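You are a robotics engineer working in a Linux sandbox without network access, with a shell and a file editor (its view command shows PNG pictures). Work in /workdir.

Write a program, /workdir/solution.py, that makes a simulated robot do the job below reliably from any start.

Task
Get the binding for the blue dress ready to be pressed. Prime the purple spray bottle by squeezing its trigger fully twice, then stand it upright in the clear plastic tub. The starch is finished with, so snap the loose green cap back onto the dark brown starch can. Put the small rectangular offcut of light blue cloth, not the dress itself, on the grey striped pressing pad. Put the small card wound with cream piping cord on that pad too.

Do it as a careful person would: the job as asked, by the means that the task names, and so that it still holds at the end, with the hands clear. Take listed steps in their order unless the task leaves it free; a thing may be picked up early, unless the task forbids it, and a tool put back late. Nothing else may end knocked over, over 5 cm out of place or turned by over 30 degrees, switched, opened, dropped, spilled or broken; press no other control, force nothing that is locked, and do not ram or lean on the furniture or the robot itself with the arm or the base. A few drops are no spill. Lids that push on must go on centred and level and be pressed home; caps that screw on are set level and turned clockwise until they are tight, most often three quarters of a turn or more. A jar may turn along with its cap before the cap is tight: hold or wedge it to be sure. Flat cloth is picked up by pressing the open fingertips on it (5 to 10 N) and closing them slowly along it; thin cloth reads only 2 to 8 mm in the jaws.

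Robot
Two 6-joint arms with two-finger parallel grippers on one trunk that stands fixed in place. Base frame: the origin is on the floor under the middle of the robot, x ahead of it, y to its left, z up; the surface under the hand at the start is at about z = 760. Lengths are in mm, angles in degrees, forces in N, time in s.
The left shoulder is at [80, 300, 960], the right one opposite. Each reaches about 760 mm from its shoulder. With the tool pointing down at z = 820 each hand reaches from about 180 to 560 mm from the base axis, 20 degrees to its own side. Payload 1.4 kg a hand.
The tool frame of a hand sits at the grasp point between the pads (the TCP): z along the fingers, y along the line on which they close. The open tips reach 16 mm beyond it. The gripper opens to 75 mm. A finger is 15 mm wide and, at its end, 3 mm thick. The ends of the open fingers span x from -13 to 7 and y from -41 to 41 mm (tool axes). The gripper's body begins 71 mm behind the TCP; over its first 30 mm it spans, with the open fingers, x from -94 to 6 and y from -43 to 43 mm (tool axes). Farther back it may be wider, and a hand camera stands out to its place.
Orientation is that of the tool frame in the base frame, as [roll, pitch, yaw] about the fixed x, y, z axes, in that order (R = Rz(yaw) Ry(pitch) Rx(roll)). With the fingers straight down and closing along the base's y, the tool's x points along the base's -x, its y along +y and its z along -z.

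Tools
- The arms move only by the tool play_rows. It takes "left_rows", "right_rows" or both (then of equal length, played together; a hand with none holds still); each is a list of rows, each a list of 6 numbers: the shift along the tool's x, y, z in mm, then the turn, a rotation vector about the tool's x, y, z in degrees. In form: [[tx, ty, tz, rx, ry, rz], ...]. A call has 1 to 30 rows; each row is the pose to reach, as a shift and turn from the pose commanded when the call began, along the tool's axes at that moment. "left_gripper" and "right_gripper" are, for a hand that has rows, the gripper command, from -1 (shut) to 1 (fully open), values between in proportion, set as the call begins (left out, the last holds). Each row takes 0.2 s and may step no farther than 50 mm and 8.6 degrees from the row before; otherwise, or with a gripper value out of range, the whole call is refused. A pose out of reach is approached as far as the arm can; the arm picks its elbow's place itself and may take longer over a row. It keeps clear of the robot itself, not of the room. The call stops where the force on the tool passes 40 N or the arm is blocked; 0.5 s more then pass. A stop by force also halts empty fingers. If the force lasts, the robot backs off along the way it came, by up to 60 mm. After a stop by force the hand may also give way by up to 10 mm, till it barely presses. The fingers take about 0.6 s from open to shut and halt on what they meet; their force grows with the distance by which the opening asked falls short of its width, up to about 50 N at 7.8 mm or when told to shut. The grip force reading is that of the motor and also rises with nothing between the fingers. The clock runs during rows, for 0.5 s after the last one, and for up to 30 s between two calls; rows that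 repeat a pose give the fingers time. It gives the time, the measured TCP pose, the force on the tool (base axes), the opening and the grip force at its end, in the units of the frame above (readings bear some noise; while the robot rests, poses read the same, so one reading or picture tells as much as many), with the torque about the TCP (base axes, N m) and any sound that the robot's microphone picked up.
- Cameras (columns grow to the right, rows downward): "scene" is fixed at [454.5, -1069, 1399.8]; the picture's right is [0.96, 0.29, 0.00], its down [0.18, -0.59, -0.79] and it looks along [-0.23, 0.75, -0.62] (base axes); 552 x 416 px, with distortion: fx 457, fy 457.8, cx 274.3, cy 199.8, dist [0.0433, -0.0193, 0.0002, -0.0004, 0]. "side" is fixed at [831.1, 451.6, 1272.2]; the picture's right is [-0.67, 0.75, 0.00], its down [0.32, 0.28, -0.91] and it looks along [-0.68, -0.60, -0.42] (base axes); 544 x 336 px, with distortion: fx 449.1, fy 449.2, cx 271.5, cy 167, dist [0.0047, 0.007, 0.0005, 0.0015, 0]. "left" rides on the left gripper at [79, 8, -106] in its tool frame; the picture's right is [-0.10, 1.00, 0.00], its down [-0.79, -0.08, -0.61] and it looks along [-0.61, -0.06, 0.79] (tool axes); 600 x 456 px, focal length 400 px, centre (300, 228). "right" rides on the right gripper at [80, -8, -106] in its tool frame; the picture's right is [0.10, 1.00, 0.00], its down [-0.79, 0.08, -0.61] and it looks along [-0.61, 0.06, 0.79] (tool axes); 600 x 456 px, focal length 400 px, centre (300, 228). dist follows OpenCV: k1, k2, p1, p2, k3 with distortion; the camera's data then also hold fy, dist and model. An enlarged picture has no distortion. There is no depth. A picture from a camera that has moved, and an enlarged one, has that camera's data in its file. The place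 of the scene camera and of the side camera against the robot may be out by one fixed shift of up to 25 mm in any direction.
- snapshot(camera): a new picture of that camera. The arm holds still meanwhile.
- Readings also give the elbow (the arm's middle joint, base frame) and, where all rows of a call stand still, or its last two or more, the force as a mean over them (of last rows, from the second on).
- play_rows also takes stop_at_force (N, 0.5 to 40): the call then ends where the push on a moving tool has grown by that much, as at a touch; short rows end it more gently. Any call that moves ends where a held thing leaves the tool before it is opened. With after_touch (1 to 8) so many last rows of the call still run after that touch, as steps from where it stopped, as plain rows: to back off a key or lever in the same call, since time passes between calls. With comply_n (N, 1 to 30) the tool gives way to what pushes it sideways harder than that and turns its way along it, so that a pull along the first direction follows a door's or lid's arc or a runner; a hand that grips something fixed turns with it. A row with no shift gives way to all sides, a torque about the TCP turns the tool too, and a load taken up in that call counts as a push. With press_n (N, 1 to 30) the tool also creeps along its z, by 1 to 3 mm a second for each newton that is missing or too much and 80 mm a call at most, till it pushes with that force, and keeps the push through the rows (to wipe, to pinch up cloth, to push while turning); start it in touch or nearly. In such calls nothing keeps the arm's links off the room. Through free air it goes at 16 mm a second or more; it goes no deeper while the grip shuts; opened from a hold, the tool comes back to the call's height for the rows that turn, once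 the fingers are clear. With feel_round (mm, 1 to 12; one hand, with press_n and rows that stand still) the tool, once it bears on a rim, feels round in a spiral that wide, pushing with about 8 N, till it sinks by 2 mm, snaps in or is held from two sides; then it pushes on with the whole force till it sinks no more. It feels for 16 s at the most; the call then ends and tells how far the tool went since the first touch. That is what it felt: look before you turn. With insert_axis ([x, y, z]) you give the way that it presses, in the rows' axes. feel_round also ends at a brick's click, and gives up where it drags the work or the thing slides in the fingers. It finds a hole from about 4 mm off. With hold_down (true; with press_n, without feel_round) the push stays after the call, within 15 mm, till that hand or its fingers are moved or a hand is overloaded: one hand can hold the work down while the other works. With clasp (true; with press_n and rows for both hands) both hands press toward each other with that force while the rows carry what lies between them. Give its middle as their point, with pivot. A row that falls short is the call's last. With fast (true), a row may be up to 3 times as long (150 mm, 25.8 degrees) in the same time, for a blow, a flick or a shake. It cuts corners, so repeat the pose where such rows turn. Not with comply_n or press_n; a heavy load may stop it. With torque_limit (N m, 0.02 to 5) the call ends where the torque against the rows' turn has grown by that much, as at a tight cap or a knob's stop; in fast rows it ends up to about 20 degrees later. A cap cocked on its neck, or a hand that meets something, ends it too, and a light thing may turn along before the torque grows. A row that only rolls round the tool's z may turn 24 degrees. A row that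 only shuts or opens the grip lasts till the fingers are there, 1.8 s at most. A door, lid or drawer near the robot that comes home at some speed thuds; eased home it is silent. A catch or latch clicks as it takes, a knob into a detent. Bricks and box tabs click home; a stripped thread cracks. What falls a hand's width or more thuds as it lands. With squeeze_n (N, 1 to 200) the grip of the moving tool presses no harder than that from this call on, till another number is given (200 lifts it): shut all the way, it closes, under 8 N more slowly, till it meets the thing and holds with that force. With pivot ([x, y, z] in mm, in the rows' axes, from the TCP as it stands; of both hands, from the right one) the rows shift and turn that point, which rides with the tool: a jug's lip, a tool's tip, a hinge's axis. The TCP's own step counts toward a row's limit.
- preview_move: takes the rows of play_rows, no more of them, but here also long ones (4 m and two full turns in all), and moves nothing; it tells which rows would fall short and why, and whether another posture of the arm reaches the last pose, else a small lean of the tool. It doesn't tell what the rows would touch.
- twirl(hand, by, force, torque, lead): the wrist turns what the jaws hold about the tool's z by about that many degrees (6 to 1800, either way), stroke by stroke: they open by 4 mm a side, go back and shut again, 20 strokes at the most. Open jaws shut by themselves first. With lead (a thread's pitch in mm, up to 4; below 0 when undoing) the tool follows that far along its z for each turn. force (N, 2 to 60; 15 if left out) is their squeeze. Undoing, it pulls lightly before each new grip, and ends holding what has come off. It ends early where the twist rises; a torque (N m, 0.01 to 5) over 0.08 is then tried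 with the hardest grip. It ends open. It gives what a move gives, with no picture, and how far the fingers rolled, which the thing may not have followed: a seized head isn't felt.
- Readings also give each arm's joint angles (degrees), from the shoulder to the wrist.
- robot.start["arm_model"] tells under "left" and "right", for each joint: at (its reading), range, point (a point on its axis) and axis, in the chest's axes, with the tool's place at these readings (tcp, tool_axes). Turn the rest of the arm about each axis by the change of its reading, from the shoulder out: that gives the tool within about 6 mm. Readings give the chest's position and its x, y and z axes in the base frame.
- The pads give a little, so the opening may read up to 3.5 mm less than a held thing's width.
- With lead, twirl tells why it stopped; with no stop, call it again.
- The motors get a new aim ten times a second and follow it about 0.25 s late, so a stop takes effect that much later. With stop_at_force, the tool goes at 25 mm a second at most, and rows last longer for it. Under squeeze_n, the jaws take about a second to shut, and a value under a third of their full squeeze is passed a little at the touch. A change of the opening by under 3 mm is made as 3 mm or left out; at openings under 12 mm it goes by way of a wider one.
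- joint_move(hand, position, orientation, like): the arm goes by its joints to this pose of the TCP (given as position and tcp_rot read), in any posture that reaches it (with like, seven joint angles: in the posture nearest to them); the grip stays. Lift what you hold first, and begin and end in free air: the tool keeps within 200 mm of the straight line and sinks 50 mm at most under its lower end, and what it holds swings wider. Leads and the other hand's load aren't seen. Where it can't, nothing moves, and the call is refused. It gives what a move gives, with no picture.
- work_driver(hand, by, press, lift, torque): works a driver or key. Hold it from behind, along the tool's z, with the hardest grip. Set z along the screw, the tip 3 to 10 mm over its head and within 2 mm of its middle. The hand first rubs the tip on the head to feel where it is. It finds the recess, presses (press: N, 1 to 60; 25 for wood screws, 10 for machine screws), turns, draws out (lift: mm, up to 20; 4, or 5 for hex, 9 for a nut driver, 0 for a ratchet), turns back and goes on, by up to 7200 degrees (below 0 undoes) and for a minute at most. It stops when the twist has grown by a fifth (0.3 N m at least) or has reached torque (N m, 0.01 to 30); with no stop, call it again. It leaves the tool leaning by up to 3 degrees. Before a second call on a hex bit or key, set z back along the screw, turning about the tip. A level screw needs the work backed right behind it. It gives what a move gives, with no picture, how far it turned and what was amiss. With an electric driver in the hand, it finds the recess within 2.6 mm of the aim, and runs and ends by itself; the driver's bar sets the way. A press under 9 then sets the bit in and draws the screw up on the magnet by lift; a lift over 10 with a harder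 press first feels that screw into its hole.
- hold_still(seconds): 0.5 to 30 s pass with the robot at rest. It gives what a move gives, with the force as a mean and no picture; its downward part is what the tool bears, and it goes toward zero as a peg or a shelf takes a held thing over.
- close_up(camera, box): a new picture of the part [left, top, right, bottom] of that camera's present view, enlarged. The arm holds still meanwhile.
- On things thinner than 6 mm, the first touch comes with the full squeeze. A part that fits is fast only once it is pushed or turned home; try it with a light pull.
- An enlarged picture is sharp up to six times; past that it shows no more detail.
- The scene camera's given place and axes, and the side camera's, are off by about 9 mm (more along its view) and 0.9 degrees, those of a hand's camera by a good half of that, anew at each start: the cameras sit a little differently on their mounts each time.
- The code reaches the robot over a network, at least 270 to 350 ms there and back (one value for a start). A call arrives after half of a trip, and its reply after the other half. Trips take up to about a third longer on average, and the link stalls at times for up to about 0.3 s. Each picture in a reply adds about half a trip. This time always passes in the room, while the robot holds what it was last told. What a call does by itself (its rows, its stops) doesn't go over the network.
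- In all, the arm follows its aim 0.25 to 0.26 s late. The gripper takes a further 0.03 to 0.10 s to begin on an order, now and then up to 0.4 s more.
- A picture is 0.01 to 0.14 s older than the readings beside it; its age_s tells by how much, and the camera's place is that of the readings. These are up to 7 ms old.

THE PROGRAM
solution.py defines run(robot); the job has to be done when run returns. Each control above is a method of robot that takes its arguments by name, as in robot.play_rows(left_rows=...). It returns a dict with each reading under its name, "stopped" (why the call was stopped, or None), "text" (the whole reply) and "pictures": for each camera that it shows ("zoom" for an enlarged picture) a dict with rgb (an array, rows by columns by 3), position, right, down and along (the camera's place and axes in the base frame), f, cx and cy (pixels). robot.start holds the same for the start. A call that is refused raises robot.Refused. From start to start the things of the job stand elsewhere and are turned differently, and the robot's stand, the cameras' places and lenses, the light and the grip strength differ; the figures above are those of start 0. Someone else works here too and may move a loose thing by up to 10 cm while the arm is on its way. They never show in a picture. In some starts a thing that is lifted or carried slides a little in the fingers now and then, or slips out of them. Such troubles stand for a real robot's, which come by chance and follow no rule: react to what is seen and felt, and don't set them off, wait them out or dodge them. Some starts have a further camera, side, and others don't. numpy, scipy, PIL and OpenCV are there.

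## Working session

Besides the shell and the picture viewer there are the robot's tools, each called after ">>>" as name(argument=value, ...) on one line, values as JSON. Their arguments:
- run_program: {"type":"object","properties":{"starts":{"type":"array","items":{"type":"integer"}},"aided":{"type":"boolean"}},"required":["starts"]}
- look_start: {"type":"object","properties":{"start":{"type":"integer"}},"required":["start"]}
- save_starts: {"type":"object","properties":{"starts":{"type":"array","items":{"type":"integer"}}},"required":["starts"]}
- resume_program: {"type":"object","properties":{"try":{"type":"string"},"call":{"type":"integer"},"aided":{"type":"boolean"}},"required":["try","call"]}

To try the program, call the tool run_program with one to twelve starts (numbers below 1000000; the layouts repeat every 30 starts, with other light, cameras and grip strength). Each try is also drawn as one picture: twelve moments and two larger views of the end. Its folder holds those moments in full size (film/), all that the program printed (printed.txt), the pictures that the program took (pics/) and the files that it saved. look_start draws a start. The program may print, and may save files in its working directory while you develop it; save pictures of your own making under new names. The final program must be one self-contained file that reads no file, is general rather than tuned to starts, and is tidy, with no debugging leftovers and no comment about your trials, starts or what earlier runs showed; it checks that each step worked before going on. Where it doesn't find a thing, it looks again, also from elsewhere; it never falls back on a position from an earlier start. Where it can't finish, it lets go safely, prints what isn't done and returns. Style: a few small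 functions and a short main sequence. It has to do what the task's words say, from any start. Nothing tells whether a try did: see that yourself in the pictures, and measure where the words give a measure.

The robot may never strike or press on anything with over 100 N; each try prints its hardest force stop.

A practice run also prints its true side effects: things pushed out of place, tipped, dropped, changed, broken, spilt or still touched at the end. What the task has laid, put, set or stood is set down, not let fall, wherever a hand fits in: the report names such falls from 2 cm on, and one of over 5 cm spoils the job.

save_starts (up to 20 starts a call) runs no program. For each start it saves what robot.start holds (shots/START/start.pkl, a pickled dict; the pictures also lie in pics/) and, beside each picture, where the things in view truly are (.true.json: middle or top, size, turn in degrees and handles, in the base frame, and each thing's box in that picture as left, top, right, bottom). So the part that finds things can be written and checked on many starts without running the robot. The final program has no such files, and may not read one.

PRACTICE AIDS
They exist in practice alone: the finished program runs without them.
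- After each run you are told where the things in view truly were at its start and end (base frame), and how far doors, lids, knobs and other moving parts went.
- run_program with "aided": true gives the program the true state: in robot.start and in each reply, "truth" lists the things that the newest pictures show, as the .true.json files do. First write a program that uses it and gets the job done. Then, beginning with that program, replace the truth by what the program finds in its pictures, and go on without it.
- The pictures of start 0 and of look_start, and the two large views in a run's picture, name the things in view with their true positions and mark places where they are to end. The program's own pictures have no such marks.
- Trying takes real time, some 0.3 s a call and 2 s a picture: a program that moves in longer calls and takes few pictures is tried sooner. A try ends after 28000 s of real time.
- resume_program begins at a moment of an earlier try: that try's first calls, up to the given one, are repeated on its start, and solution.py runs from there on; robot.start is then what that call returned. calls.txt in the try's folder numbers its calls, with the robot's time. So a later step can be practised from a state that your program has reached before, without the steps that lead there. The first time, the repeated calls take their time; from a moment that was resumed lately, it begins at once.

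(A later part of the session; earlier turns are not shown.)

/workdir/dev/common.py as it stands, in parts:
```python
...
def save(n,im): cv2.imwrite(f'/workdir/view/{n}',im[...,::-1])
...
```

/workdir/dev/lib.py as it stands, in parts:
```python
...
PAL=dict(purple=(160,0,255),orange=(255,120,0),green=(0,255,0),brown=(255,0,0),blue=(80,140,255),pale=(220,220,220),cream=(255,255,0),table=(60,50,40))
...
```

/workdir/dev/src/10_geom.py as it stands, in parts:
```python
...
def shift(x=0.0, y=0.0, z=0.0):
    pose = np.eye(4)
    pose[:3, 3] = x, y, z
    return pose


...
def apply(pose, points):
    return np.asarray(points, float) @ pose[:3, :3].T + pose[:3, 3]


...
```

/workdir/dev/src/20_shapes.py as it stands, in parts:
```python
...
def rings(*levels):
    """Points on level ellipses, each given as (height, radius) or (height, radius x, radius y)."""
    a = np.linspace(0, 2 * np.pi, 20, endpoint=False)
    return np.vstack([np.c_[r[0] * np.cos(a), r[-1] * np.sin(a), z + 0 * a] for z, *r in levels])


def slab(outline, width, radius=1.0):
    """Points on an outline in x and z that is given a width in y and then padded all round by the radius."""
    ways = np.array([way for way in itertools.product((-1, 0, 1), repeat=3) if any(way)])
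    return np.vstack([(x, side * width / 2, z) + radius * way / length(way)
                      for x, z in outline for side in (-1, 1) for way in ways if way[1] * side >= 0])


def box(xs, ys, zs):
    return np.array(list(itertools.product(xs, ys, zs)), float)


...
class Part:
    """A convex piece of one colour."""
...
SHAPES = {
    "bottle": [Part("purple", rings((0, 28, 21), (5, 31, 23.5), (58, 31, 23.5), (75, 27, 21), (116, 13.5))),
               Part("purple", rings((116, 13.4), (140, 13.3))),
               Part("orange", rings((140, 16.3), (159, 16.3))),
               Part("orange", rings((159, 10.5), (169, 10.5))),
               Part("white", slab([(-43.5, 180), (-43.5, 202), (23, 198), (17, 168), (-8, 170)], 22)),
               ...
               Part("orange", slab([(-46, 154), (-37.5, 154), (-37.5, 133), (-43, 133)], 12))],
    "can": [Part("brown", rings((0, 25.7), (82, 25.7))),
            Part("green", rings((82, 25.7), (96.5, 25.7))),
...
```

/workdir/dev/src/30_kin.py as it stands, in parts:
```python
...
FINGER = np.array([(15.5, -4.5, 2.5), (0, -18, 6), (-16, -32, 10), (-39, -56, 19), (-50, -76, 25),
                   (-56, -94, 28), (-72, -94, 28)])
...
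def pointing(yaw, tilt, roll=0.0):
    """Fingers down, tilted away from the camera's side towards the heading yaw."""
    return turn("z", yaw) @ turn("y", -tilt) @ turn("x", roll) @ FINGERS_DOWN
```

```bash
cd /workdir/dev; cat src/75_find.py src/78_look.py
```

```text
# ---------------------------------------------------------------- finding the things

MAP_STEP = 4
MAP = np.stack(np.meshgrid(np.arange(-140., 840, MAP_STEP), np.arange(-820., 560, MAP_STEP), [TABLE]), -1)[:, :, 0]
# What gives a thing away: the size of a patch, and colours, each at a height and a distance from its axis.
SIGNS = {
    "bottle": ((20, 20), [("purple", 8, 0), ("purple", 70, 0), ("purple", 115, 0)]),
    "can": ((12, 12), [("green", 90, 26), ("brown", 72, 26), ("brown", 10, 26), ("white", 108, 0)]),
    "cap": ((40, 40), [("green", 4, 0), ("green", 30, 0)]),
    "card": ((64, 60), [("cream", 10, 0), ("cream", 22, 0)]),
    "pad": ((360, 290), [("pale", 20, 0)]),
    "tub": ((124, 84), [("pale", 4, 0), ("pale", 45, 0)]),
}
MISTAKEN_TURNS = {"bottle": 180, "card": 90, "pad": 90}
# The share of its outline that has to lie on edges for a thing to count as seen.
CONVINCING = {"bottle": 0.42, "can": 0.25, "cap": 0.45, "card": 0.45, "pad": 0.3, "tub": 0.5}
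# How far a fit may move a pose (shifts and turns in the thing's own axes).
STANDING = np.array([30, 30, 1.5, 0.2, 0.2, 20])
HELD = np.array([8, 8, 8, 8, 8, 8])


def inset(pad, points):
    """How far inside the pad's edges these points lie."""
    return (OUTLINES["pad"].high - np.abs(apply(inverse(pad), points)))[..., :2].min(-1)


def unhidden(view, others, z):
    """Where the view is not blocked by the robot or by those other things that reach above the height z."""
    blocked = ~view.free
    for name, pose in others.items():
        if apply(pose, OUTLINES[name].points)[:, 2].max() > TABLE + z + 18:
            blocked = blocked | view.silhouette(name, pose)
    return ~grow(blocked, 2)


def evidence(views, others, colour, z, radius=0):
    """For each place on the table, how well the views agree (-1 to 1) that this colour shows z above it."""
    total, count = 0, 0.5
    for view in views:
        towards = (place(view.pose) - MAP) * (1, 1, 0)
        away = length(towards) + 1
        pixels = view.project(MAP + z * UP + radius * towards / away[..., None])
        seen = sample(unhidden(view, others, z), pixels) * (away < 2.2 * (view.pose[2, 3] - TABLE))
        total, count = total + seen * (2 * sample(view.mask(colour), pixels) - 1), count + seen
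    return total / count


def stencil(size, yaw):
    """A filter for the map that answers to a rectangle of this size with nothing like it around."""
    span = np.arange(-(n := int(length(size) / 2 / MAP_STEP) + 8), n + 1) * MAP_STEP
    beyond = (np.abs(np.dstack(np.meshgrid(span, span)) @ turn("z", yaw)[:2, :2]) - np.divide(size, 2)).max(2)
    inside, around = beyond < 0, (beyond > 4) & (beyond < 22)
    return inside / inside.sum() - around / around.sum() * (0.7 if size[0] > 30 else 0)


def resemblance(name, pose, views):
    """How well the middles of a thing's parts show their colours."""
    total = 0
    for part, view in itertools.product(SHAPES[name], views):
        pixels = view.project(apply(pose, (part.points + part.points.mean(0)) / 2))
        total += (sample(view.mask(part.colour), pixels) * sample(view.free, pixels)).mean()
    return total


def guesses(name, views, others, near=None):
    """The poses in which the thing most likely stands."""
    size, signs = SIGNS[name]
    agreed = sum(evidence(views, others, *sign) for sign in signs) / len(signs)
    yaws = range(0, 180 if size[0] != size[1] else 1, 6)
    scores = np.array([cv2.filter2D(agreed, -1, stencil(size, yaw), borderType=cv2.BORDER_CONSTANT) for yaw in yaws])
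    if near is not None:
        scores[:, length(MAP[..., :2] - near[:2]) > 140] = -9
    if name == "tub" and "pad" in others:
        scores[:, inset(others["pad"], MAP) > 0] = -9
    for _ in range(3):
        k, row, column = np.unravel_index(scores.argmax(), scores.shape)
        pose = shift(*MAP[row, column]) @ turn("z", yaws[k])
        scores[:, length(MAP - place(pose)) < 40] = -9
        if name == "bottle":
            pose = max((pose @ turn("z", yaw) for yaw in range(0, 360, 10)), key=lambda p: resemblance(name, p, views))
        yield pose
        if name in MISTAKEN_TURNS:
            yield pose @ turn("z", MISTAKEN_TURNS[name])


def outline(view, name, pose, others):
    """For each part, its colour, the points of its outline that should show, and the outward directions there."""
    eye = place(view.pose)
    for part in SHAPES[name]:
        corners = apply(pose, part.points)
        if part.colour is None or apply(inverse(view.pose), corners)[:, 2].min() < 25:
            continue
        corners = corners[cv2.convexHull(np.float32(view.project(corners)), returnPoints=False)[:, 0]]
        sides = np.roll(corners, -1, 0) - corners
        seen = view.project(corners + sides) - view.project(corners)
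        way = np.r_[0, np.cumsum(length(seen))]
        marks = np.interp(np.arange(0, way[-1] - 0.1, max(5, way[-1] / 120)), way, np.arange(len(way)))
        k = marks.astype(int)
        points = corners[k] + sides[k] * (marks - k)[:, None]
        outward = seen[k, ::-1] * (1, -1) / length(seen[k])[:, None]
        shows = (sample(view.free, view.project(points)[:, None] + outward[:, None] * [[-5], [0], [5]]) > 0.99).all(1)
        points, outward = points[shows], outward[shows]
        beyond = points + 2.5 * outward @ view.pose[:3, :2].T
        shows = np.ones(len(points), bool)
        for thing, at in {**others, name: pose}.items():
            origin, ends = apply(inverse(at), eye), apply(inverse(at), beyond)
            if np.isfinite(OUTLINES[thing].entry(origin, ends)).any():
                for piece in set(SHAPES[thing]) - {part}:
                    shows &= piece.entry(origin, ends) > (1e9 if piece.colour == part.colour else 0.995)
        if shows.any():
            yield part.colour, points[shows], outward[shows]


def edge_offsets(view, colour, pixels, outward, search):
    """How far outward from each pixel the colour ends; not a number where no such edge is near."""
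    steps = np.arange(-search - 3, search + 4)
    lines = pixels[:, None] + outward[:, None] * steps[:, None]
    mask, rgb, free = (sample(image, lines) for image in (view.mask(colour), view.rgb, view.free))
    drop = (mask[:, :-6] + mask[:, 1:-5] - mask[:, 5:-1] - mask[:, 6:]) / 2 * free[:, :-6] * free[:, 6:]
    slope = length(rgb[:, 2:] - rgb[:, :-2])
    k = (drop * np.sqrt(slope[:, 2:-2]) * (1 - 0.4 * np.abs(steps[3:-3]) / search)).argmax(1)
    rows = np.arange(len(k))
    before, at, after = (slope[rows, k + j] for j in (1, 2, 3))
    fine = np.clip((after - before) / np.maximum(4 * at - 2 * before - 2 * after, 1), -0.7, 0.7)
    return np.where(drop[rows, k] > 0.35, k - search + fine, np.nan)


def fit(name, pose, views, others, freedoms=STANDING, searches=(22, 12, 6, 4)):
    """Draw a thing's outline onto the edges in the views. Gives its pose, how many points agree, and of how many."""
    middle = shift(z=OUTLINES[name].high[2] / 2)
    freedoms = freedoms * (1, 1, 1, 1, 1, name not in ROUND)
    start, change, agree, count = pose @ middle, np.zeros(6), 0, 0

    def posed(change):
        return start @ from_row(change * freedoms) @ inverse(middle)

    def misses(change):
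        return np.concatenate([((view.project(apply(posed(change), points)) - goals) * outward).sum(1)
                               for view, points, outward, goals in edges])

    for search in searches:
        edges, count = [], 0
        for view in views:
            for colour, points, outward in outline(view, name, pose, others):
                pixels = view.project(points)
                goals = pixels + outward * edge_offsets(view, colour, pixels, outward, search)[:, None]
                found, count = np.isfinite(goals[:, 0]), count + len(points)
                if found.any():
                    edges.append((view, apply(inverse(pose), points[found]), outward[found], goals[found]))
        if not edges:
            return pose, 0, count
        for tolerance in (search, search / 2, search / 4):
            miss = misses(change)
            slopes = np.array([misses(change + 1e-3 * step) - miss for step in np.eye(6)]) / 1e-3
            weighted = slopes / (1 + (miss / tolerance) ** 2) * min(0.3, 25 / len(miss))
            change -= np.linalg.solve(weighted @ slopes.T + np.eye(6), weighted @ miss + change)
        pose, agree = posed(change), int((np.abs(misses(change)) < 2.5).sum())
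    return pose, agree, count


def search(name, views, others, near=None):
    """The thing's pose, or None if the views do not show it."""
    fits = [fit(name, guess, views, others) for guess in guesses(name, views, others, near)]
    pose, agree, count = max(fits, key=lambda found: found[1] / (found[2] + 30))
    return pose if agree > CONVINCING[name] * (count + 20) else None


def search_offcut(views, others):
    """Points that cover the offcut: the light blue patch that is small and seen all round. None if there is none."""
    on_pad = inset(others["pad"], MAP) > 0
    blue = np.where(on_pad, *(evidence(views, others, "blue", z) for z in (PAD_HEIGHT + 2, 2)))
    count, labels = cv2.connectedComponents(np.uint8(grow(grow(blue > 0.2, -1), 1)))
    patches = [labels == k for k in range(1, count) if 2500 < (labels == k).sum() * MAP_STEP ** 2 < 24000]
    patches = [patch for patch in patches if (blue[grow(patch, 3) & ~grow(patch, 1)] < -0.2).mean() > 0.8]
    return (MAP + on_pad[..., None] * PAD_HEIGHT * UP)[max(patches, key=np.sum)] if patches else None


# ---------------------------------------------------------------- looking

def view_of(room, arm, target, distance=330, wrist=None, unlike=()):
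    """Move the arm's camera over the target; a list with the view from there, empty if there is no such place."""
    joints = outlook(room, arm, target, distance, wrist, [place(view.pose) for view in unlike])
    if joints is None:
        return []
    if arm.opening > 5 and room.clearance(arm, arm.joints, 0) > 15:
        arm.set_grip(0, 10)
    try:
        room.travel(arm, joints)
    except Trouble:
        return []
    return [View(room, arm)]


def spot(room, name, views, near=None):
    """Search the views for a thing and note where it is; False if they do not show it."""
    if name == "offcut":
        found = search_offcut(views, room.poses)
        room.offcut = room.offcut if found is None else found
    else:
        found = search(name, views, room.besides(name), near)
        room.poses.update({} if found is None else {name: found})
    return found is not None


def whereabouts(room, name):
    return room.offcut.mean(0) if name == "offcut" else apply(room.poses[name], OUTLINES[name].points.mean(0))


def look_closer(room, target, views=(), count=2):
    """New views of the target, by the nearest free hand that can get one."""
    new = []
    for arm in sorted(room.arms, key=lambda arm: length(target - arm.base)):
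        while arm.load is None and len(new) < count and (view := view_of(room, arm, target, unlike=[*views, *new])):
            new += view
    return new


def locate(room, name, around=None):
    """Look for a thing where it was last, then in wider and wider circles."""
    around = whereabouts(room, name) if around is None else around
    floor, views = room.floor, []
    room.floor = max(floor, TABLE + (OUTLINES[name].high[2] if name in OUTLINES else 0))
    try:
        for radius, angle in [(0, 0), (0, 0), *itertools.product((150, 300), (90, 270, 0, 180))]:
            target = around + apply(turn("z", heading(around) + angle), (radius, 0, 0))
            views += look_closer(room, target, views, 1 if radius else 2)
            if views and spot(room, name, views):
                return
    finally:
        room.floor = floor
    raise Trouble(f"the {name} was not found")


def middle_of_work(views):
    """Roughly where the purple bottle stands, or straight ahead if no view shows it."""
    found = [view.on_level(np.argwhere(grow((view.mask("purple") > 0.5) & view.free, -4))[:, ::-1], TABLE + 60)
             for view in views]
    found = np.vstack(found)
    found = found[length(found[:, :2]) < 700]
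    return turn("z", np.clip(heading(np.median(found, axis=0)), -40, 10) if len(found) > 50 else 0)


def survey(room):
    """Look the table over with both hands, learn the arms' errors from that, and find every thing."""
    views = [View(room, arm, room.robot.start["pictures"][arm.name]) for arm in room.arms]
    tours = ([(25, -20, -50), (15, 20, 50), (-15, 20, -40), (-25, 0, 0), (-5, -20, 40), (5, 0, 0)],
             [(10, 20, 50), (0, -20, -50), (-30, -20, 40), (-42, 0, 0), (-20, 20, -40), (-10, 0, 0)])
    for arm, tour in zip(room.arms, tours):
        for angle, *wrist in tour:
            target = apply(middle_of_work(views) @ turn("z", angle), (470, 0, TABLE))
            views += view_of(room, arm, target, 400, wrist)
        arm.cast = balance([view for view in views if view.arm is arm])
    for view in views:
        view.masks.clear()
    calibrate(room.arms, views)
    middle = apply(middle_of_work(views), (470, 0, TABLE))
    for name in (*SIGNS, "offcut"):
        if not spot(room, name, views):
            locate(room, name, middle)
    room.floor = TABLE


def glance(room, arm, name):
    """Look from where the hand is and bring the thing's place up to date; False if it is no longer there."""
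    view = View(room, arm)
    if name == "offcut":
        blue = evidence([view], room.poses, "blue", np.median(room.offcut[:, 2]) - TABLE + 2)
        away = cdist(MAP[blue != 0][:, :2], room.offcut[:, :2]).min(1)
        agree = (blue[blue != 0] > 0) == (away < 3)
        return (away < 3).sum() > 60 and agree[away < 30].mean() > 0.85
    pose, agree, count = fit(name, room.poses[name], [view], room.besides(name))
    if agree < CONVINCING[name] * (count + 10) or length(place(pose) - place(room.poses[name])) > 12:
        return False
    room.poses[name] = pose
    return True
```

```bash
cd /workdir/dev; cat src/80_handle.py src/90_bottle.py; cat mk.py x_dbg.py x_t.py lg.sh pf.sh
```

```text
# ---------------------------------------------------------------- taking, carrying and setting down

STANDOFF = 65.0
# The tool's pose in the thing's frame, the opening to come in with, the thing's width there, the squeeze, a cost.
Grasp = namedtuple("Grasp", "tool opening width squeeze cost")


def backed_off(tool, by=STANDOFF):
    return tool @ shift(z=-by)


def strain(room, arm, tool, opening, ignore, lift=0.0):
    """The cost of reaching in to this pose: low where the joints and the hand have room, else infinite."""
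    path = arm.reach_all([backed_off(tool), backed_off(tool, STANDOFF / 2), tool, shift(z=lift) @ tool])
    if path is None:
        return math.inf
    gap = min(room.clearance(arm, joints, opening, (*ignore, "table"), parked=True) for joints in path)
    spare = min(freedom(joints) for joints in path)
    return math.inf if gap < 5 else 150 / min(gap, 30) + 60 / min(spare, 25)


def plan_move(room, name, grasps, goals, lift, onto=()):
    """The arm, the grasp and the goal with which the thing is moved most easily. Goals are (pose, cost)."""
    options = [(grasp.cost + strain(room, arm, room.poses[name] @ grasp.tool, grasp.opening, [name], lift), arm, grasp)
               for arm in room.arms for grasp in grasps]
    least, plan = math.inf, None
    for cost, arm, grasp in sorted(options, key=lambda option: option[0]):
        for goal, extra in goals:
            if cost + extra + 7.4 < least:
                total = cost + extra + strain(room, arm, goal @ grasp.tool, grasp.opening, [name, *onto], lift)
                if total < least:
                    least, plan = total, (arm, grasp, goal)
    if plan is None:
        raise Trouble(f"no hand can move the {name} from where it is")
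    return plan


def reach_for(room, name, planner):
    """Bring an open hand round the thing, looking on the way whether it is still there. Gives the plan."""
    for _ in range(4):
        plan = planner()
        arm, grasp = plan[:2]
        room.park(room.other(arm))
        room.travel(arm, arm.reach(backed_off(room.poses[name] @ grasp.tool)))
        arm.set_grip(grasp.opening)
        if glance(room, arm, name):
            tool = room.poses[name] @ grasp.tool
            arm.slide(backed_off(tool, 45))
            if arm.slide(tool, 40, stop_at_force=14) and glance(room, arm, name):
                arm.settle(room.poses[name] @ grasp.tool)
                return plan
            arm.slide(backed_off(tool))
        locate(room, name)
    raise Trouble(f"the hand did not get round the {name}")


def let_go(room, arm, opening=FULL_OPENING):
    """Open the fingers and draw the hand back."""
    if arm.load:
        room.poses[arm.load], arm.load = arm.tool @ arm.hold, None
    arm.set_grip(opening)
    for by in (STANDOFF, STANDOFF / 2):
        if arm.reach(backed_off(arm.tool, by), spare=0) is not None:
            return arm.slide(backed_off(arm.tool, by), 60)


def pick_up(room, name, planner):
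    """Close a hand on the thing. Gives the plan."""
    plan = reach_for(room, name, planner)
    arm, grasp = plan[:2]
    if abs(arm.set_grip(0, grasp.squeeze) - grasp.width) > 6:
        let_go(room, arm, grasp.opening)
        raise Trouble(f"the fingers missed the {name}")
    arm.load, arm.hold, arm.held_at = name, inverse(grasp.tool), arm.opening
    return plan


def check_hold(room, arm, look=True):
    """Make sure that the load is still in the fingers, and see how it sits there."""
    name = arm.load
    room.poses[name] = arm.tool @ arm.hold
    if arm.opening < arm.held_at / 2:
        arm.load = None
        raise Trouble(f"the {name} slipped out of the fingers")
    if look:
        pose, agree, count = fit(name, room.poses[name], [View(room, arm)], room.besides(name), HELD, (40, 22, 12, 6, 4))
        if agree > 0.3 * (count + 10):
            room.poses[name], arm.hold = pose, inverse(arm.tool) @ pose


def carrying_route(room, arm, goal):
    """A low and clear path in joint angles that takes the load to this pose, or None."""
    name, start = arm.load, arm.tool @ arm.hold
    skin = spheres(np.vstack([(p.points + np.roll(p.points, k, 0)) / 2 for p in SHAPES[name] for k in (0, 20)]), 0)
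    twist = to_row(inverse(start) @ goal)[3:]

    def stop(share, twist, offset=0):
        pose = start @ from_row(np.r_[0, 0, 0, share * twist])
        pose[:3, 3] += share * (place(goal) - place(start)) + offset
        return pose

    def gap(pose, joints):
        return min(room.gap_to_things(moved(pose, skin), [name]), room.clearance(arm, joints, ignore=["table"]))

    def way(k):
        rise = 18 + k / 3
        around = twist * (1 - 360 / length(twist)) if k % 2 and length(twist) > 110 else twist
        aside = room.random.normal(0, k / 4, (3, 3)).clip(-120, 120) * (1, 1, 0) * (k % 3 > 0)
        tops = [stop(s, around, o) for s, o in zip((0, 0.5, 1), aside * [[0.3], [1], [0.3]])]
        for top, share in zip(tops, (room.random.uniform(), 1, room.random.uniform())):
            top[2, 3] = max(top[2, 3], start[2, 3] + 18 + share * (rise - 18))
        return [start, shift(z=18) @ start, *tops, goal]

    ends = [(place(pose), gap(pose, arm.reach(pose @ inverse(arm.hold), spare=-99)) - 2) for pose in (start, goal)]
    for stops in map(way, range(600)):
        poses = [pose for a, b in zip(stops, stops[1:]) for pose in between(a, b)]
        path = arm.reach_all([pose @ inverse(arm.hold) for pose in poses], spare=1)
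        if path and all(gap(poses[k], path[k]) >= min(16, *(g + 0.1 * length(place(poses[k]) - end) for end, g in ends))
                        for k in room.random.permutation(len(path))):
            return path
    return None


def carry(room, arm, goal):
    """Take the load to this pose and see how it sits in the fingers there."""
    if arm.reach(goal @ inverse(arm.hold), spare=1) is None:
        raise Trouble(f"the {arm.load} sits badly in the fingers")
    room.park(room.other(arm))
    path = carrying_route(room, arm, goal)
    if path is None:
        raise Trouble(f"there is no clear way for the {arm.load}")
    arrived = arm.follow(path, 90)
    check_hold(room, arm)
    if not arrived:
        raise Trouble(f"the arm was stopped while it carried the {arm.load}")


def set_down(room, arm, goal, opening):
    """Lower the load from straight above until it stands in this pose, and let go."""
    hover = shift(z=max(8.0, (arm.tool @ arm.hold)[2, 3] - goal[2, 3])) @ goal @ inverse(arm.hold)
    arm.slide(hover, 40)
    arm.settle(hover, 2, place(arm.hold))
    arm.slide(shift(z=-4) @ goal @ inverse(arm.hold), 40)
    check_hold(room, arm, look=False)
    if apply(arm.tool @ arm.hold, OUTLINES[arm.load].points)[:, 2].min() > goal[2, 3] + 12:
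        arm.slide(hover, 40)
        raise Trouble(f"the {arm.load} came down on something else")
    let_go(room, arm, opening)


# ---------------------------------------------------------------- the spray bottle

HEAD_GRASPS = [Grasp(shift(0, 0, 186) @ pointing(yaw, tilt), 55, 22, 40, abs(tilt) / 30)
               for yaw in (0, 180) for tilt in range(-60, 71, 10)]
# One finger on the trigger and one behind the collar, coming in from above and from the side.
TRIGGER_GRASPS = [Grasp(shift(-15, 0, 142) @ pointing(yaw, tilt) @ shift(-7), FULL_OPENING, 52, 35, abs(tilt + 55) / 10)
                  for yaw in (90, -90) for tilt in (-45, -55, -65)]


def plan_squeeze(room, pose):
    """The arm and the grasp for the trigger of a bottle in this pose, and their cost."""
    plans = [(arm, grasp, grasp.cost + strain(room, arm, pose @ grasp.tool, grasp.opening, ["bottle"]))
             for arm in room.arms for grasp in TRIGGER_GRASPS]
    return min(plans, key=lambda plan: plan[2])


def turn_bottle(room):
    """Set the bottle down nearby, turned so that a hand gets at its trigger."""
    here, tub = place(room.poses["bottle"]), place(room.poses["tub"])
    goals = []
    for share, yaw in itertools.product((0, 0.15, 0.3), range(0, 360, 15)):
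        pose = shift(*(here + share * (tub - here))[:2], TABLE) @ turn("z", yaw)
        if share == 0 or room.gap_to_things(spheres(place(pose) + 25 * UP, 32), ["bottle"]) > 25:
            goals.append((pose, plan_squeeze(room, pose)[2] + 10 * share))
    arm, grasp, goal = pick_up(room, "bottle", lambda: plan_move(room, "bottle", HEAD_GRASPS, goals, 20))
    carry(room, arm, shift(z=18) @ goal)
    set_down(room, arm, goal, grasp.opening)
    if not glance(room, arm, "bottle"):
        locate(room, "bottle")


def prime_bottle(room):
    def planner():
        if plan_squeeze(room, room.poses["bottle"])[2] > 16:
            turn_bottle(room)
        plan = plan_squeeze(room, room.poses["bottle"])
        if math.isinf(plan[2]):
            raise Trouble("no hand gets at the trigger")
        return plan

    arm, grasp, _ = reach_for(room, "bottle", planner)
    while room.squeezes < 2:
        room.squeezes += (full := abs(arm.set_grip(0, grasp.squeeze) - grasp.width) < 3)
        arm.set_grip(FULL_OPENING, 20)
        if not (glance(room, arm, "bottle") and full):
            break
        arm.settle(room.poses["bottle"] @ grasp.tool)
    let_go(room, arm)
    if room.squeezes < 2:
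        raise Trouble("the trigger did not go all the way")


def stow_bottle(room):
    def planner():
        goals = [(room.poses["tub"] @ shift(z=TUB_FLOOR) @ turn("z", yaw), abs(wrap(yaw, 180)) / 20)
                 for yaw in range(0, 360, 15)]
        return plan_move(room, "bottle", HEAD_GRASPS, goals, 68)

    locate(room, "tub")
    arm, grasp, goal = pick_up(room, "bottle", planner)
    carry(room, arm, shift(z=66) @ goal)
    set_down(room, arm, goal, grasp.opening)


import sys,glob,pickle,numpy as np
src=''.join(open(f).read() for f in sorted(glob.glob('/workdir/dev/src/*.py')))
args=[a for a in sys.argv[1:] if a!='cache']
if args:
    C={}
    if 'cache' in sys.argv:
        for f in sorted(glob.glob('/workdir/runs/*/survey.pkl')): C.update(pickle.load(open(f,'rb')))
    src+='\nCAL='+repr(C)+'\n'+''.join(open('/workdir/dev/'+f).read() for f in args)
open('/workdir/solution.py','w').write(src.rstrip()+'\n'); compile(src,'s','exec')
import pickle,traceback,time,functools
np.set_printoptions(precision=1,suppress=True,linewidth=190)
LOG=[];VIEWS=[];ROOM=[];TRUE={}
def say(*a): print(f"{max(x.reply['clock'] for x in ROOM[0].arms):.0f}" if ROOM else '',*a,file=open('log.txt','a'))
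def pp(P): return f"{place(P)} y{heading(P[:,0]):.0f} l{lean(P):.1f}"
def note(r):
    for t in r.get('truth',[]):
        if 'centre' in t: TRUE[t['name']]=t
def zoom(room,X,half=130):
    p=room.robot.start['pictures']['scene']; s=apply(inverse(camera_pose(p)),X); u=np.array([p['cx'],p['cy']])+p['f']*s[:2]/s[2]; h=p['f']*half/s[2]
    note(room.robot.close_up(camera='scene',box=[int(v) for v in np.clip(np.r_[u-h,u+h],0,[551,415]*2)]))
def hook(owner,name,after):
    f=owner[name] if isinstance(owner,dict) else getattr(owner,name)
    @functools.wraps(f)
    def g(*a,**k):
        try: r=f(*a,**k)
        except Trouble as e:
            if not hasattr(e,'said'): e.said=1; say('TROUBLE in',name,e)
            raise
        after(r,*a,**k); return r
    owner.__setitem__(name,g) if isinstance(owner,dict) else setattr(owner,name,g)
G=globals()
def _play(r,self,commands,**o):
    LOG.append(dict(hand=self.name,cmd=self.command,known=self.command_known,q=self.motors,tool=self.tool,o=o,r={k:v for k,v in self.reply.items() if k!='truth'}))
    if not r: say('  stop',self.name,self.reply['stopped'][:110])
    for l in self.reply['text'].split('\n'):
        if 'sound' in l: say('  ',l[:120])
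hook(Arm,'play',_play); hook(Room,'__init__',lambda r,self,robot:ROOM.append(self))
hook(View,'__init__',lambda r,self,room,arm,picture=None:VIEWS.append(dict(hand=arm.name,pose=self.pose,joints=self.joints,tool=arm.tool,cast=arm.cast,free=np.packbits(self.free),png=cv2.imencode('.png',self.rgb)[1],poses=dict(room.poses),offcut=room.offcut,load=arm.load,hold=arm.hold,opening=arm.opening)))
LAST={}
hook(G,'fit',lambda r,*a,**k:LAST.update(fit=r))
hook(G,'glance',lambda r,room,arm,name:say(f'v{len(VIEWS)-1} glance',arm.name,name,bool(r),*((pp(LAST['fit'][0]),LAST['fit'][1:]) if name!='offcut' else ())))
hook(G,'spot',lambda r,room,name,views,*a:say(f'v{len(VIEWS)-1} spot',name,len(views),r,'' if not r else pp(room.poses[name]) if name!='offcut' else f'{room.offcut.mean(0)} {len(room.offcut)*16}'))
hook(G,'check_hold',lambda r,room,arm,look=True:say(f'v{len(VIEWS)-1} hold',arm.load,arm.opening,place(arm.hold),pp(room.poses[arm.load]),LAST['fit'][1:] if look else ''))
hook(G,'plan_move',lambda r,room,name,*a,**k:say('plan',name,r[0].name,'tilt',round(180-lean(r[2]@r[1].tool)),r[0].reach(room.poses[name]@r[1].tool).round(),pp(r[2])))
hook(Arm,'set_grip',lambda r,self,opening,squeeze=200:(opening==0 and r>1) and say('  grip',r,self.reading('grip_force')))
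for n in ('carry','set_down','reach_for','pick_up','locate'): hook(G,n,lambda *a,**k:None)
_survey=survey
def survey(room):
    c=CAL.get(round(float(room.robot.start['pictures']['scene']['position'][0]),1))
    if c:
        for a,e in zip(room.arms,c['arms']): a.offsets,a.mount,a.footing,a.cast=map(np.array,e)
        room.poses={k:np.array(p) for k,p in c['poses'].items()}; room.offcut=np.array(c['offcut']); room.floor=TABLE
    else:
        _survey(room)
        pickle.dump({round(float(room.robot.start['pictures']['scene']['position'][0]),1):dict(arms=[[x.round(6).tolist() for x in (a.offsets,a.mount,a.footing,a.cast)] for a in room.arms],poses={k:p.round(6).tolist() for k,p in room.poses.items()},offcut=room.offcut.tolist())},open('survey.pkl','wb'))
_run=G.get('run')
def run(robot):
    note(robot.start)
    try:
        if 'trial' in G: room=Room(robot); survey(room); trial(room)
        else: _run(robot)
    except Exception: say(traceback.format_exc()[-700:])
    say('end; cpu',round(time.process_time())); pickle.dump(LOG,open('log.pkl','wb')); pickle.dump(VIEWS,open('views.pkl','wb'))
def trial(room):
    prime_bottle(room); stow_bottle(room); zoom(room,place(room.poses['tub'])+80*UP,160)
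r=$1; shift; for s in "$@"; do echo "== $s"; grep -vE '^\s+(File|~|\^|[a-z])|^Traceback|v13 spot.*True' /workdir/runs/${r}_start$s/log.txt | cut -c1-170; done
export OMP_NUM_THREADS=1 OPENBLAS_NUM_THREADS=1
python fake.py "range(0,15)" "$@" > /tmp/a.txt 2>&1 & python fake.py "range(15,30)" "$@" > /tmp/b.txt 2>&1; wait; cat /tmp/a.txt /tmp/b.txt
```

```bash
cd /workdir/dev; cat lib.py fake.py v5.py x_sq.py x_aid.py; ls ../runs; ls ../runs/011_start0; cat ../runs/011_start0/printed.txt | head -40
```

```text
import glob
exec(''.join(open(f).read() for f in sorted(glob.glob('/workdir/dev/src/*.py'))))
from common import *
np.set_printoptions(precision=2,suppress=True,linewidth=190)
class Dummy:
    class Refused(Exception): pass
    def __init__(s,start): s.start=start
def survey_of(path):
    d=pickle.load(open(path,'rb')); room=Room(Dummy(d['start']))
    views=[View(room,a,d['start']['pictures'][a.name]) for a in room.arms]
    for l in d['log']:
        a=room.arms[l['hand']=='right']; a.take_in(l['r']); views.append(View(room,a,l['pic']))
    for a in room.arms: a.cast=balance([v for v in views if v.arm is a])
    return room,views,d
NAMES={'bottle':'small spray bottle','can':'starch can','cap':'starch can cap','card':'card of piping cord','tub':'notions tub','pad':'pressing pad'}
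def true_poses(T):
    o={}
    for k,n in NAMES.items():
        t=T[n]; o[k]=shift(*t['centre'][:2],t['foot_top_z'][0])@turn('z',t.get('yaw',0))
        if k=='bottle': o[k]=o[k]@shift(8.7)
    return o
def draw(v,poses,col=(0,255,255),im=None):
    im=v.rgb.copy() if im is None else im
    for k,P in poses.items():
        for part in SHAPES.get(k,[]):
            X=apply(P,part.points)
            if apply(inverse(v.pose),X)[:,2].min()>10:
                cv2.polylines(im,[np.int32(cv2.convexHull(np.float32(v.project(X)))*16)],True,col,1,cv2.LINE_AA,4)
    return im

PAL=dict(purple=(160,0,255),orange=(255,120,0),green=(0,255,0),brown=(255,0,0),blue=(80,140,255),pale=(220,220,220),cream=(255,255,0),table=(60,50,40))
def classes(v): return np.uint8(sum(v.mask(c)[...,None]*np.float32(p) for c,p in PAL.items()).clip(0,255)*v.free[...,None])
def calibrated(s):
    room,views,d=survey_of(f'/workdir/runs/009_start{s}/cal.pkl')
    for a,(o,m,ft) in zip(room.arms,pickle.load(open(f'/workdir/runs/009_start{s}/errs.pkl','rb'))): a.offsets,a.mount,a.footing=o,m,ft
    for v in views: v.pose=v.locate()
    return room,views,d
def show_fit(v,name,pose,others,size=400,search=5):
    px=v.project(apply(pose,np.vstack([p.points for p in SHAPES[name]]))).clip(0,[600,456]); c=(px.min(0)+px.max(0))/2; h=(px.max(0)-px.min(0)).max()/2+12; k=size/2/h
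    im=cv2.warpAffine(np.uint8(255*(v.rgb/255)**.75),np.array([[k,0,size/2-k*c[0]],[0,k,size/2-k*c[1]]]),(size,size),flags=cv2.INTER_CUBIC); n=0
    for col,pts,o in outline(v,name,pose,others):
        p=v.project(pts); off=edge_offsets(v,col,p,o,search)
        for a,b,d in zip(p,o,off):
            n+=1; A=np.int32((a-c)*k+size/2).tolist(); cv2.circle(im,A,1,(0,255,255) if np.isfinite(d) else (255,0,0),-1)
            if np.isfinite(d): cv2.line(im,A,np.int32((a+b*d-c)*k+size/2).tolist(),(255,255,0),1)
    return im,n
def logged(run):
    out=[]
    for d in pickle.load(open(f'/workdir/runs/{run}/views.pkl','rb')):
        v=View.__new__(View); v.d=d; v.rgb=cv2.imdecode(d['png'],1); v.pose=d['pose']; v.free=np.unpackbits(d['free']).reshape(456,600)>0
        v.focal=399.9; v.centre=np.array([299.5,227.5]); v.tints=tints(v.rgb); v.masks={}; v.arm=namedtuple('A','cast name')(d['cast'],d['hand']); out.append(v)
    return out
def with_survey(run,src=None):
    V=logged(run); s=int(run.split('start')[1]); room=Room(Dummy(load(s)))
    c=list(pickle.load(open(f'/workdir/runs/{src or run}/survey.pkl','rb')).values())[0]
    for a,e in zip(room.arms,c['arms']): a.offsets,a.mount,a.footing,a.cast=map(np.array,e)
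    for v in V: v.arm=room.arms[v.d['hand']=='right']; v.joints=v.d['joints']; v.pose=v.locate()
    return room,V
def reloc(v,grains):
    p0=v.pose.copy()
    for S in (10,4):
        g=table_grain(v); P=np.vstack([match_grain(a,g,S) for a in grains])
        if len(P)<15: v.pose=p0; return None
        px=v.project(P[:,1])
        def res(x): v.pose=shift(*place(p0))@from_row(x)@shift(*-place(p0))@p0; return (v.project(P[:,0])-px).ravel()
        r=least_squares(res,np.zeros(6),loss='soft_l1')
    res(r.x); tcp=apply(v.pose@inverse(p0),place(v.d['tool']))-place(v.d['tool']); return r.x,tcp,len(P),np.median(np.abs(r.fun)).round(2)
import glob,time,sys,traceback
exec(open('/workdir/dev/lib.py').read())
np.set_printoptions(precision=0)
class Fake:
    Refused=KeyError
    def __init__(s,n): s.start=load(n); s.r=dict(s.start); s.r['stopped']=None; s.n=0
    def pose(s,h):
        p=shift(*s.r[h+'_position']); p[:3,:3]=Rotation.from_euler('xyz',s.r[h+'_tcp_rot'],degrees=True).as_matrix(); return p
    def joint_move(s,hand,position,orientation,like): s.r=dict(s.r); s.r['clock']+=1; s.r[hand+'_position']=position; s.r[hand+'_tcp_rot']=orientation; return s.r
    def play_rows(s,**k):
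        h='left' if 'left_rows' in k else 'right'; s.n+=len(k[h+'_rows']); p=s.pose(h)@from_row(k[h+'_rows'][-1])
        if h+'_gripper' in k: s.r[h+'_grip_width']=max((k[h+'_gripper']+1)*37.5,W[0] if k.get('squeeze_n')!=10 else 0)
        return s.joint_move(h,place(p),Rotation.from_matrix(p[:3,:3]).as_euler('xyz',degrees=True),0)
W=[0]; OUT=[]
def glance(room,arm,name): return True
def View(room,arm): return namedtuple('V','pose')(arm.tool@arm.mount)
def spot(room,name,views,near=None): return True
def check_hold(room,arm,look=True): room.poses[arm.load]=arm.tool@arm.hold
_rf=reach_for
def reach_for(room,name,planner):
    p=_rf(room,name,planner); W[0]=p[1].width; a=p[0]; OUT.append(f"{name[:3]}{a.name[0].upper()}{180-lean(a.tool):.0f}/g{room.clearance(a,a.joints,None,(name,'table')):.0f}/f{freedom(a.joints):.0f}"); return p
_cr=carrying_route
def carrying_route(room,arm,goal):
    p=_cr(room,arm,goal)
    if p: OUT.append(f"h{max((arm.frames(q)[-1]@arm.hold)[2,3] for q in p)-760:.0f}")
    return p
def setup(n):
    room=Room(Fake(n)); T=truth(n); room.poses=true_poses(T); room.floor=TABLE; c=np.array(T['blue offcut']['corners'],float)
    room.offcut=MAP[np.array([[cv2.pointPolygonTest(np.float32(c[:,:2]),tuple(p[:2]),False)>0 for p in r] for r in MAP])]; return room
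if __name__=='__main__':
  for n in eval(sys.argv[1]):
    room=setup(n); OUT.clear(); t=time.time()
    for step in sys.argv[2:]:
        try: globals()[step](room)
        except Trouble as e:
            OUT.append('!!'+str(e))
            for a in room.arms: a.load=None
    print(n,*OUT,f'{time.time()-t:.0f}s',flush=True)
from lib import *
import sys
ims=[];L=[]
for a in sys.argv[3:]:
    s,ks=a.split(':'); V=logged(f'{sys.argv[1]}_start{s}')
    for k in ks.split(','):
        if k[0]=='z': ims.append([p for p in runpics(f'{sys.argv[1]}_start{s}') if p['cam'] not in('left','right','scene','side')][int(k[1:])]['rgb'])
        else:
            v=V[int(k.strip('cr'))]; P=dict(v.d['poses'])
            if v.d['load'] in SHAPES: P[v.d['load']]=v.d['tool']@v.d['hold']
            ims.append(classes(v) if 'c' in k else v.rgb if 'r' in k else draw(v,P))
        L.append(f'{s}:{k}')
w=int(sys.argv[2]); save('s.png',sheet(ims,min(len(ims),1800//w),w,int(w*.76),L))
def trial(room):
    B=room.poses['bottle']; opts=[]
    for arm in room.arms:
        for side in (1,-1):
            for tilt in (-45,-52,-60,-70,80,88):
                g=shift(-15,0,142)@pointing(90*side,tilt)@shift(-7,0,0) if tilt<0 else shift(-15,0,137)@pointing(90*side,tilt)@shift(0,0,-7)
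                opts.append((strain(room,arm,B@g,75,('bottle',)),arm.name,side,tilt,g))
    opts.sort(key=lambda o:o[0]); say([(round(o[0],1),*o[1:4]) for o in opts if o[0]<1e9])
    c,h,side,tilt,g=opts[0]; arm=room.arms[h=='right']; tool=B@g
    if c>1e9: return
    room.travel(arm,arm.reach(backed_off(tool))); peek(room,h)
    arm.settle(backed_off(tool)); arm.slide(tool,60); arm.settle(tool); say('miss',to_row(inverse(tool)@arm.tool)); peek(room,h)
    def rep(l): t=TRUE['small spray bottle']; say(l,arm.opening,arm.reading('grip_force'),TRUE['small spray bottle trigger']['now'],t['centre'],t['yaw'],t['tilt'],arm.reply.get('sound'))
    for w in (62,58,54,50,44):
        arm.set_grip(w,30); peek(room,h); rep(w)
    zoom(room,place(B)+120*UP)
    arm.set_grip(75,30); peek(room,h); rep('open')
    for f in (7,15,25,45):
        arm.set_grip(0,f); peek(room,h); rep(f'F{f}')
    say(arm.reply['text'][:200])
    arm.set_grip(75,30); arm.slide(backed_off(tool)); peek(room,h); rep('end')
import pickle,traceback
np.set_printoptions(precision=1,suppress=True,linewidth=190)
NAMES={'bottle':'small spray bottle','can':'starch can','cap':'starch can cap','card':'card of piping cord','tub':'notions tub','pad':'pressing pad'}
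LOG=[];TRUE={}
def say(*a): print(*a,file=open('log.txt','a'))
def learn(room,reply):
    for t in reply['truth']:
        if 'centre' in t: TRUE[t['name']]=t
    for k,n in NAMES.items():
        t=TRUE[n]; room.poses[k]=shift(*t['centre'][:2],t['foot_top_z'][0])@turn('z',t.get('yaw',0))@shift(8.7*(k=='bottle'))
def peek(room,cam): learn(room,room.robot.snapshot(camera=cam))
def zoom(room,X,half=130):
    p=room.robot.start['pictures']['scene']; s=apply(inverse(camera_pose(p)),X); u=np.array([p['cx'],p['cy']])+p['f']*s[:2]/s[2]; h=p['f']*half/s[2]
    learn(room,room.robot.close_up(camera='scene',box=[int(v) for v in np.clip(np.r_[u-h,u+h],0,[551,415]*2)]))
_play=Arm.play
def play(self,commands,**o):
    r=_play(self,commands,**o); LOG.append(dict(hand=self.name,cmd=self.command,known=self.command_known,q=self.motors,o=o,r={k:v for k,v in self.reply.items() if k!='truth'})); return r
Arm.play=play
def run(robot):
    room=Room(robot); learn(room,robot.start); room.floor=TABLE
    for a,(o,m,ft) in zip(room.arms,CAL[round(float(robot.start['pictures']['scene']['position'][0]))]): a.offsets,a.mount,a.footing=np.array(o),np.array(m),np.array(ft)
    try: trial(room)
    except Exception: say(traceback.format_exc())
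    pickle.dump(LOG,open('log.pkl','wb'))
003_start0
004_start3
005_start11
005_start3
005_start4
006_start3
007_start4
008_start4
009_start0
009_start13
009_start20
009_start24
009_start27
009_start33
009_start36
009_start9
010_start0
010_start13
010_start20
010_start24
010_start27
010_start9
011_start0
011_start2
011_start6
011_start7
calls.txt
film
film.png
log.pkl
log.txt
pics
printed.txt
solution.py
survey.pkl
views.pkl
```

View /workdir/start0/pics/000_scene.png

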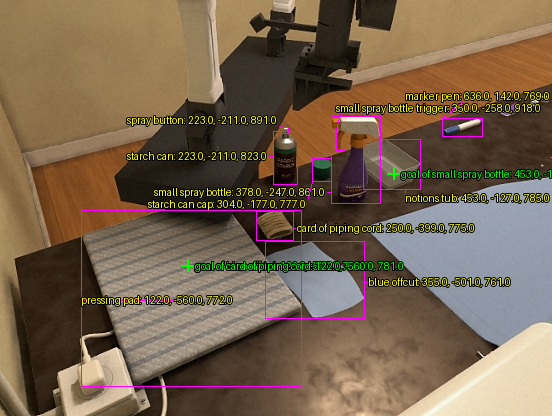

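```bash
cd /workdir/dev; python - <<'E'
import re
s=open('src/20_shapes.py').read()
a=s.index('    "bottle": ['); b=s.index('    "can": [')
s=s[:a]+'''    "bottle": [Part("purple", rings((0, 28.4, 20.9), (5, 32.2, 23.8), (58, 32.2, 23.8), (75, 27.2, 20.8), (116, 13.4))),
               Part("purple", rings((116, 13.4), (140, 13.4))),
               Part("orange", rings((140, 16.2), (158, 16.2))),
               Part("orange", rings((158, 10.6), (169, 10.6))),
               Part("white", slab([(-41, 182.4), (-41, 199.4), (22, 196.8), (19.4, 168.6), (-8, 172.5)], 18.8, 2.4)),
               Part("white", slab([(22, 196.8), (30.2, 189), (37, 163.7), (35, 160.6), (19.4, 168.6)], 18.8, 2.4)),
               Part("orange", box((-57, -43), (-7.6, 7.6), (184, 199))),
               Part("orange", slab([(-40, 176), (-31.5, 176), (-40, 152), (-45.5, 152)], 11.7)),
               Part("orange", slab([(-45.5, 152), (-40, 152), (-39, 134.2), (-42.5, 134.2)], 11.7))],
'''+s[b:]
open('src/20_shapes.py','w').write(s)
E
cat > g1.py <<'E'
from lib import *
# draw bottle with hand in 3 orthographic views
def fingerhull(opening,sg):
    P=[]
    for z,b,t in FINGER:
        for x in (7,b):
            for y in (0,t): P.append((x,sg*(opening/2+y),z))
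    return np.array(P)
def pic(g,opening):
    ims=[]
    for ax in ((0,2),(1,2),(0,1)):
        im=np.full((420,420,3),255,np.uint8)
        def px(X): 
            c=np.array([-10,0,160.])[list(ax)]
            return np.int32(((X[:,ax]-c)*(2.6,-2.6)+210)*16)
        for p in SHAPES['bottle']: cv2.polylines(im,[cv2.convexHull(px(p.points))],True,PAL.get(p.colour,(90,90,90)),1,cv2.LINE_AA,4)
        for sg in (1,-1):
            F=fingerhull(opening,sg)
            for k in range(0,len(F)-4,4): cv2.polylines(im,[cv2.convexHull(px(apply(g,F[k:k+8])))],True,(0,0,0),1,cv2.LINE_AA,4)
        ims.append(im)
    return np.hstack(ims)
if __name__=='__main__':
    save('s.png',np.vstack([pic(shift(-15,0,149)@pointing(90,-65)@shift(-7),63),pic(shift(-15,0,137)@pointing(90,80)@shift(0,0,-7),63)]))
E
python g1.py; ls ../runs/010_start9/pics | head -30; cat ../runs/010_start9/log.txt; cat ../runs/010_start13/log.txt
```

```text
000_left.json
000_left.png
000_right.json
000_right.png
000_scene.json
000_scene.png
000_side.json
000_side.png
004_right.json
004_right.png
011_right.json
011_right.png
013_right.json
013_right.png
015_right.json
015_right.png
018_right.json
018_right.png
020_right.json
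020_right.png
022_right.json
022_right.png
023_zoom.json
023_zoom.png
026_right.json
026_right.png
028_right.json
028_right.png
030_right.json
030_right.png
[(6.4, 'right', -1, 80), (np.float64(23.0), 'right', -1, 88)]
miss [ 0.7 -0.2 -0.1 -0.   0.   0.3]
62 61.2 6.4 3.6 [513.0, 65.0, 862.0] 137.0 2 None
58 57.6 9.1 10.0 [514.0, 64.0, 862.0] 136.0 2 None
54 54.7 11.5 15.7 [515.0, 63.0, 862.0] 136.0 2 None
50 52.3 23.2 20.0 [515.0, 62.0, 862.0] 136.0 2 None
44 52.3 28.6 20.0 [515.0, 62.0, 862.0] 136.0 2 None
open 74.9 0.1 -0.0 [510.0, 65.0, 862.0] 132.0 2 None
F7 61.7 7.4 3.3 [511.0, 63.0, 862.0] 129.0 2 None
F15 58.8 9.9 8.8 [512.0, 62.0, 862.0] 129.0 2 None
F25 53.0 23.6 20.0 [512.0, 61.0, 862.0] 128.0 2 None
F45 52.6 45.8 20.0 [512.0, 61.0, 862.0] 128.0 2 None
clock: 31.0
left_position: [291.8, 158.8, 997.1]
left_tcp_rot: [-179.6, -0.3, 179.8]
left_contact_force: [-0.4, -0.9, 0.0]
left_mean force: [0.12, -0.15, -0.18]
left_torque: [-0.02, 0.03, 0.01]
left_g
end 74.4 0.1 -0.0 [511.0, 61.0, 861.0] 127.0 0 None
[(16.5, 'left', -1, 80), (16.5, 'right', -1, 80)]
miss [ 0.9 -0.5 -0.2  0.1  0.1  0. ]
62 62.8 5.3 -0.0 [483.0, -57.0, 862.0] 87.0 4 None
58 59.2 7.6 6.8 [484.0, -58.0, 863.0] 87.0 4 None
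54 55.6 10.0 13.1 [484.0, -60.0, 863.0] 87.0 4 None
50 52.0 13.3 20.0 [484.0, -61.0, 863.0] 87.0 4 None
44 51.6 27.6 20.0 [484.0, -61.0, 863.0] 87.0 4 None
open 74.8 0.0 -0.0 [482.0, -56.0, 863.0] 82.0 4 None
F7 61.6 7.5 3.7 [480.0, -57.0, 862.0] 79.0 3 None
F15 58.4 9.6 9.5 [480.0, -58.0, 863.0] 79.0 3 None
F25 52.8 15.2 20.0 [480.0, -60.0, 863.0] 78.0 4 None
F45 52.8 44.9 20.0 [480.0, -60.0, 863.0] 78.0 4 None
clock: 33.0
left_position: [479.2, -60.8, 901.8]
left_tcp_rot: [171.3, 80.7, 172.7]
left_contact_force: [0.3, 0.7, 0.8]
left_mean force: [-0.06, -0.27, 0.25]
left_torque: [0.14, 0.03, 0.01]
left_grip_
end 74.4 0.1 -0.0 [475.0, -57.0, 861.0] 73.0 0 None
```

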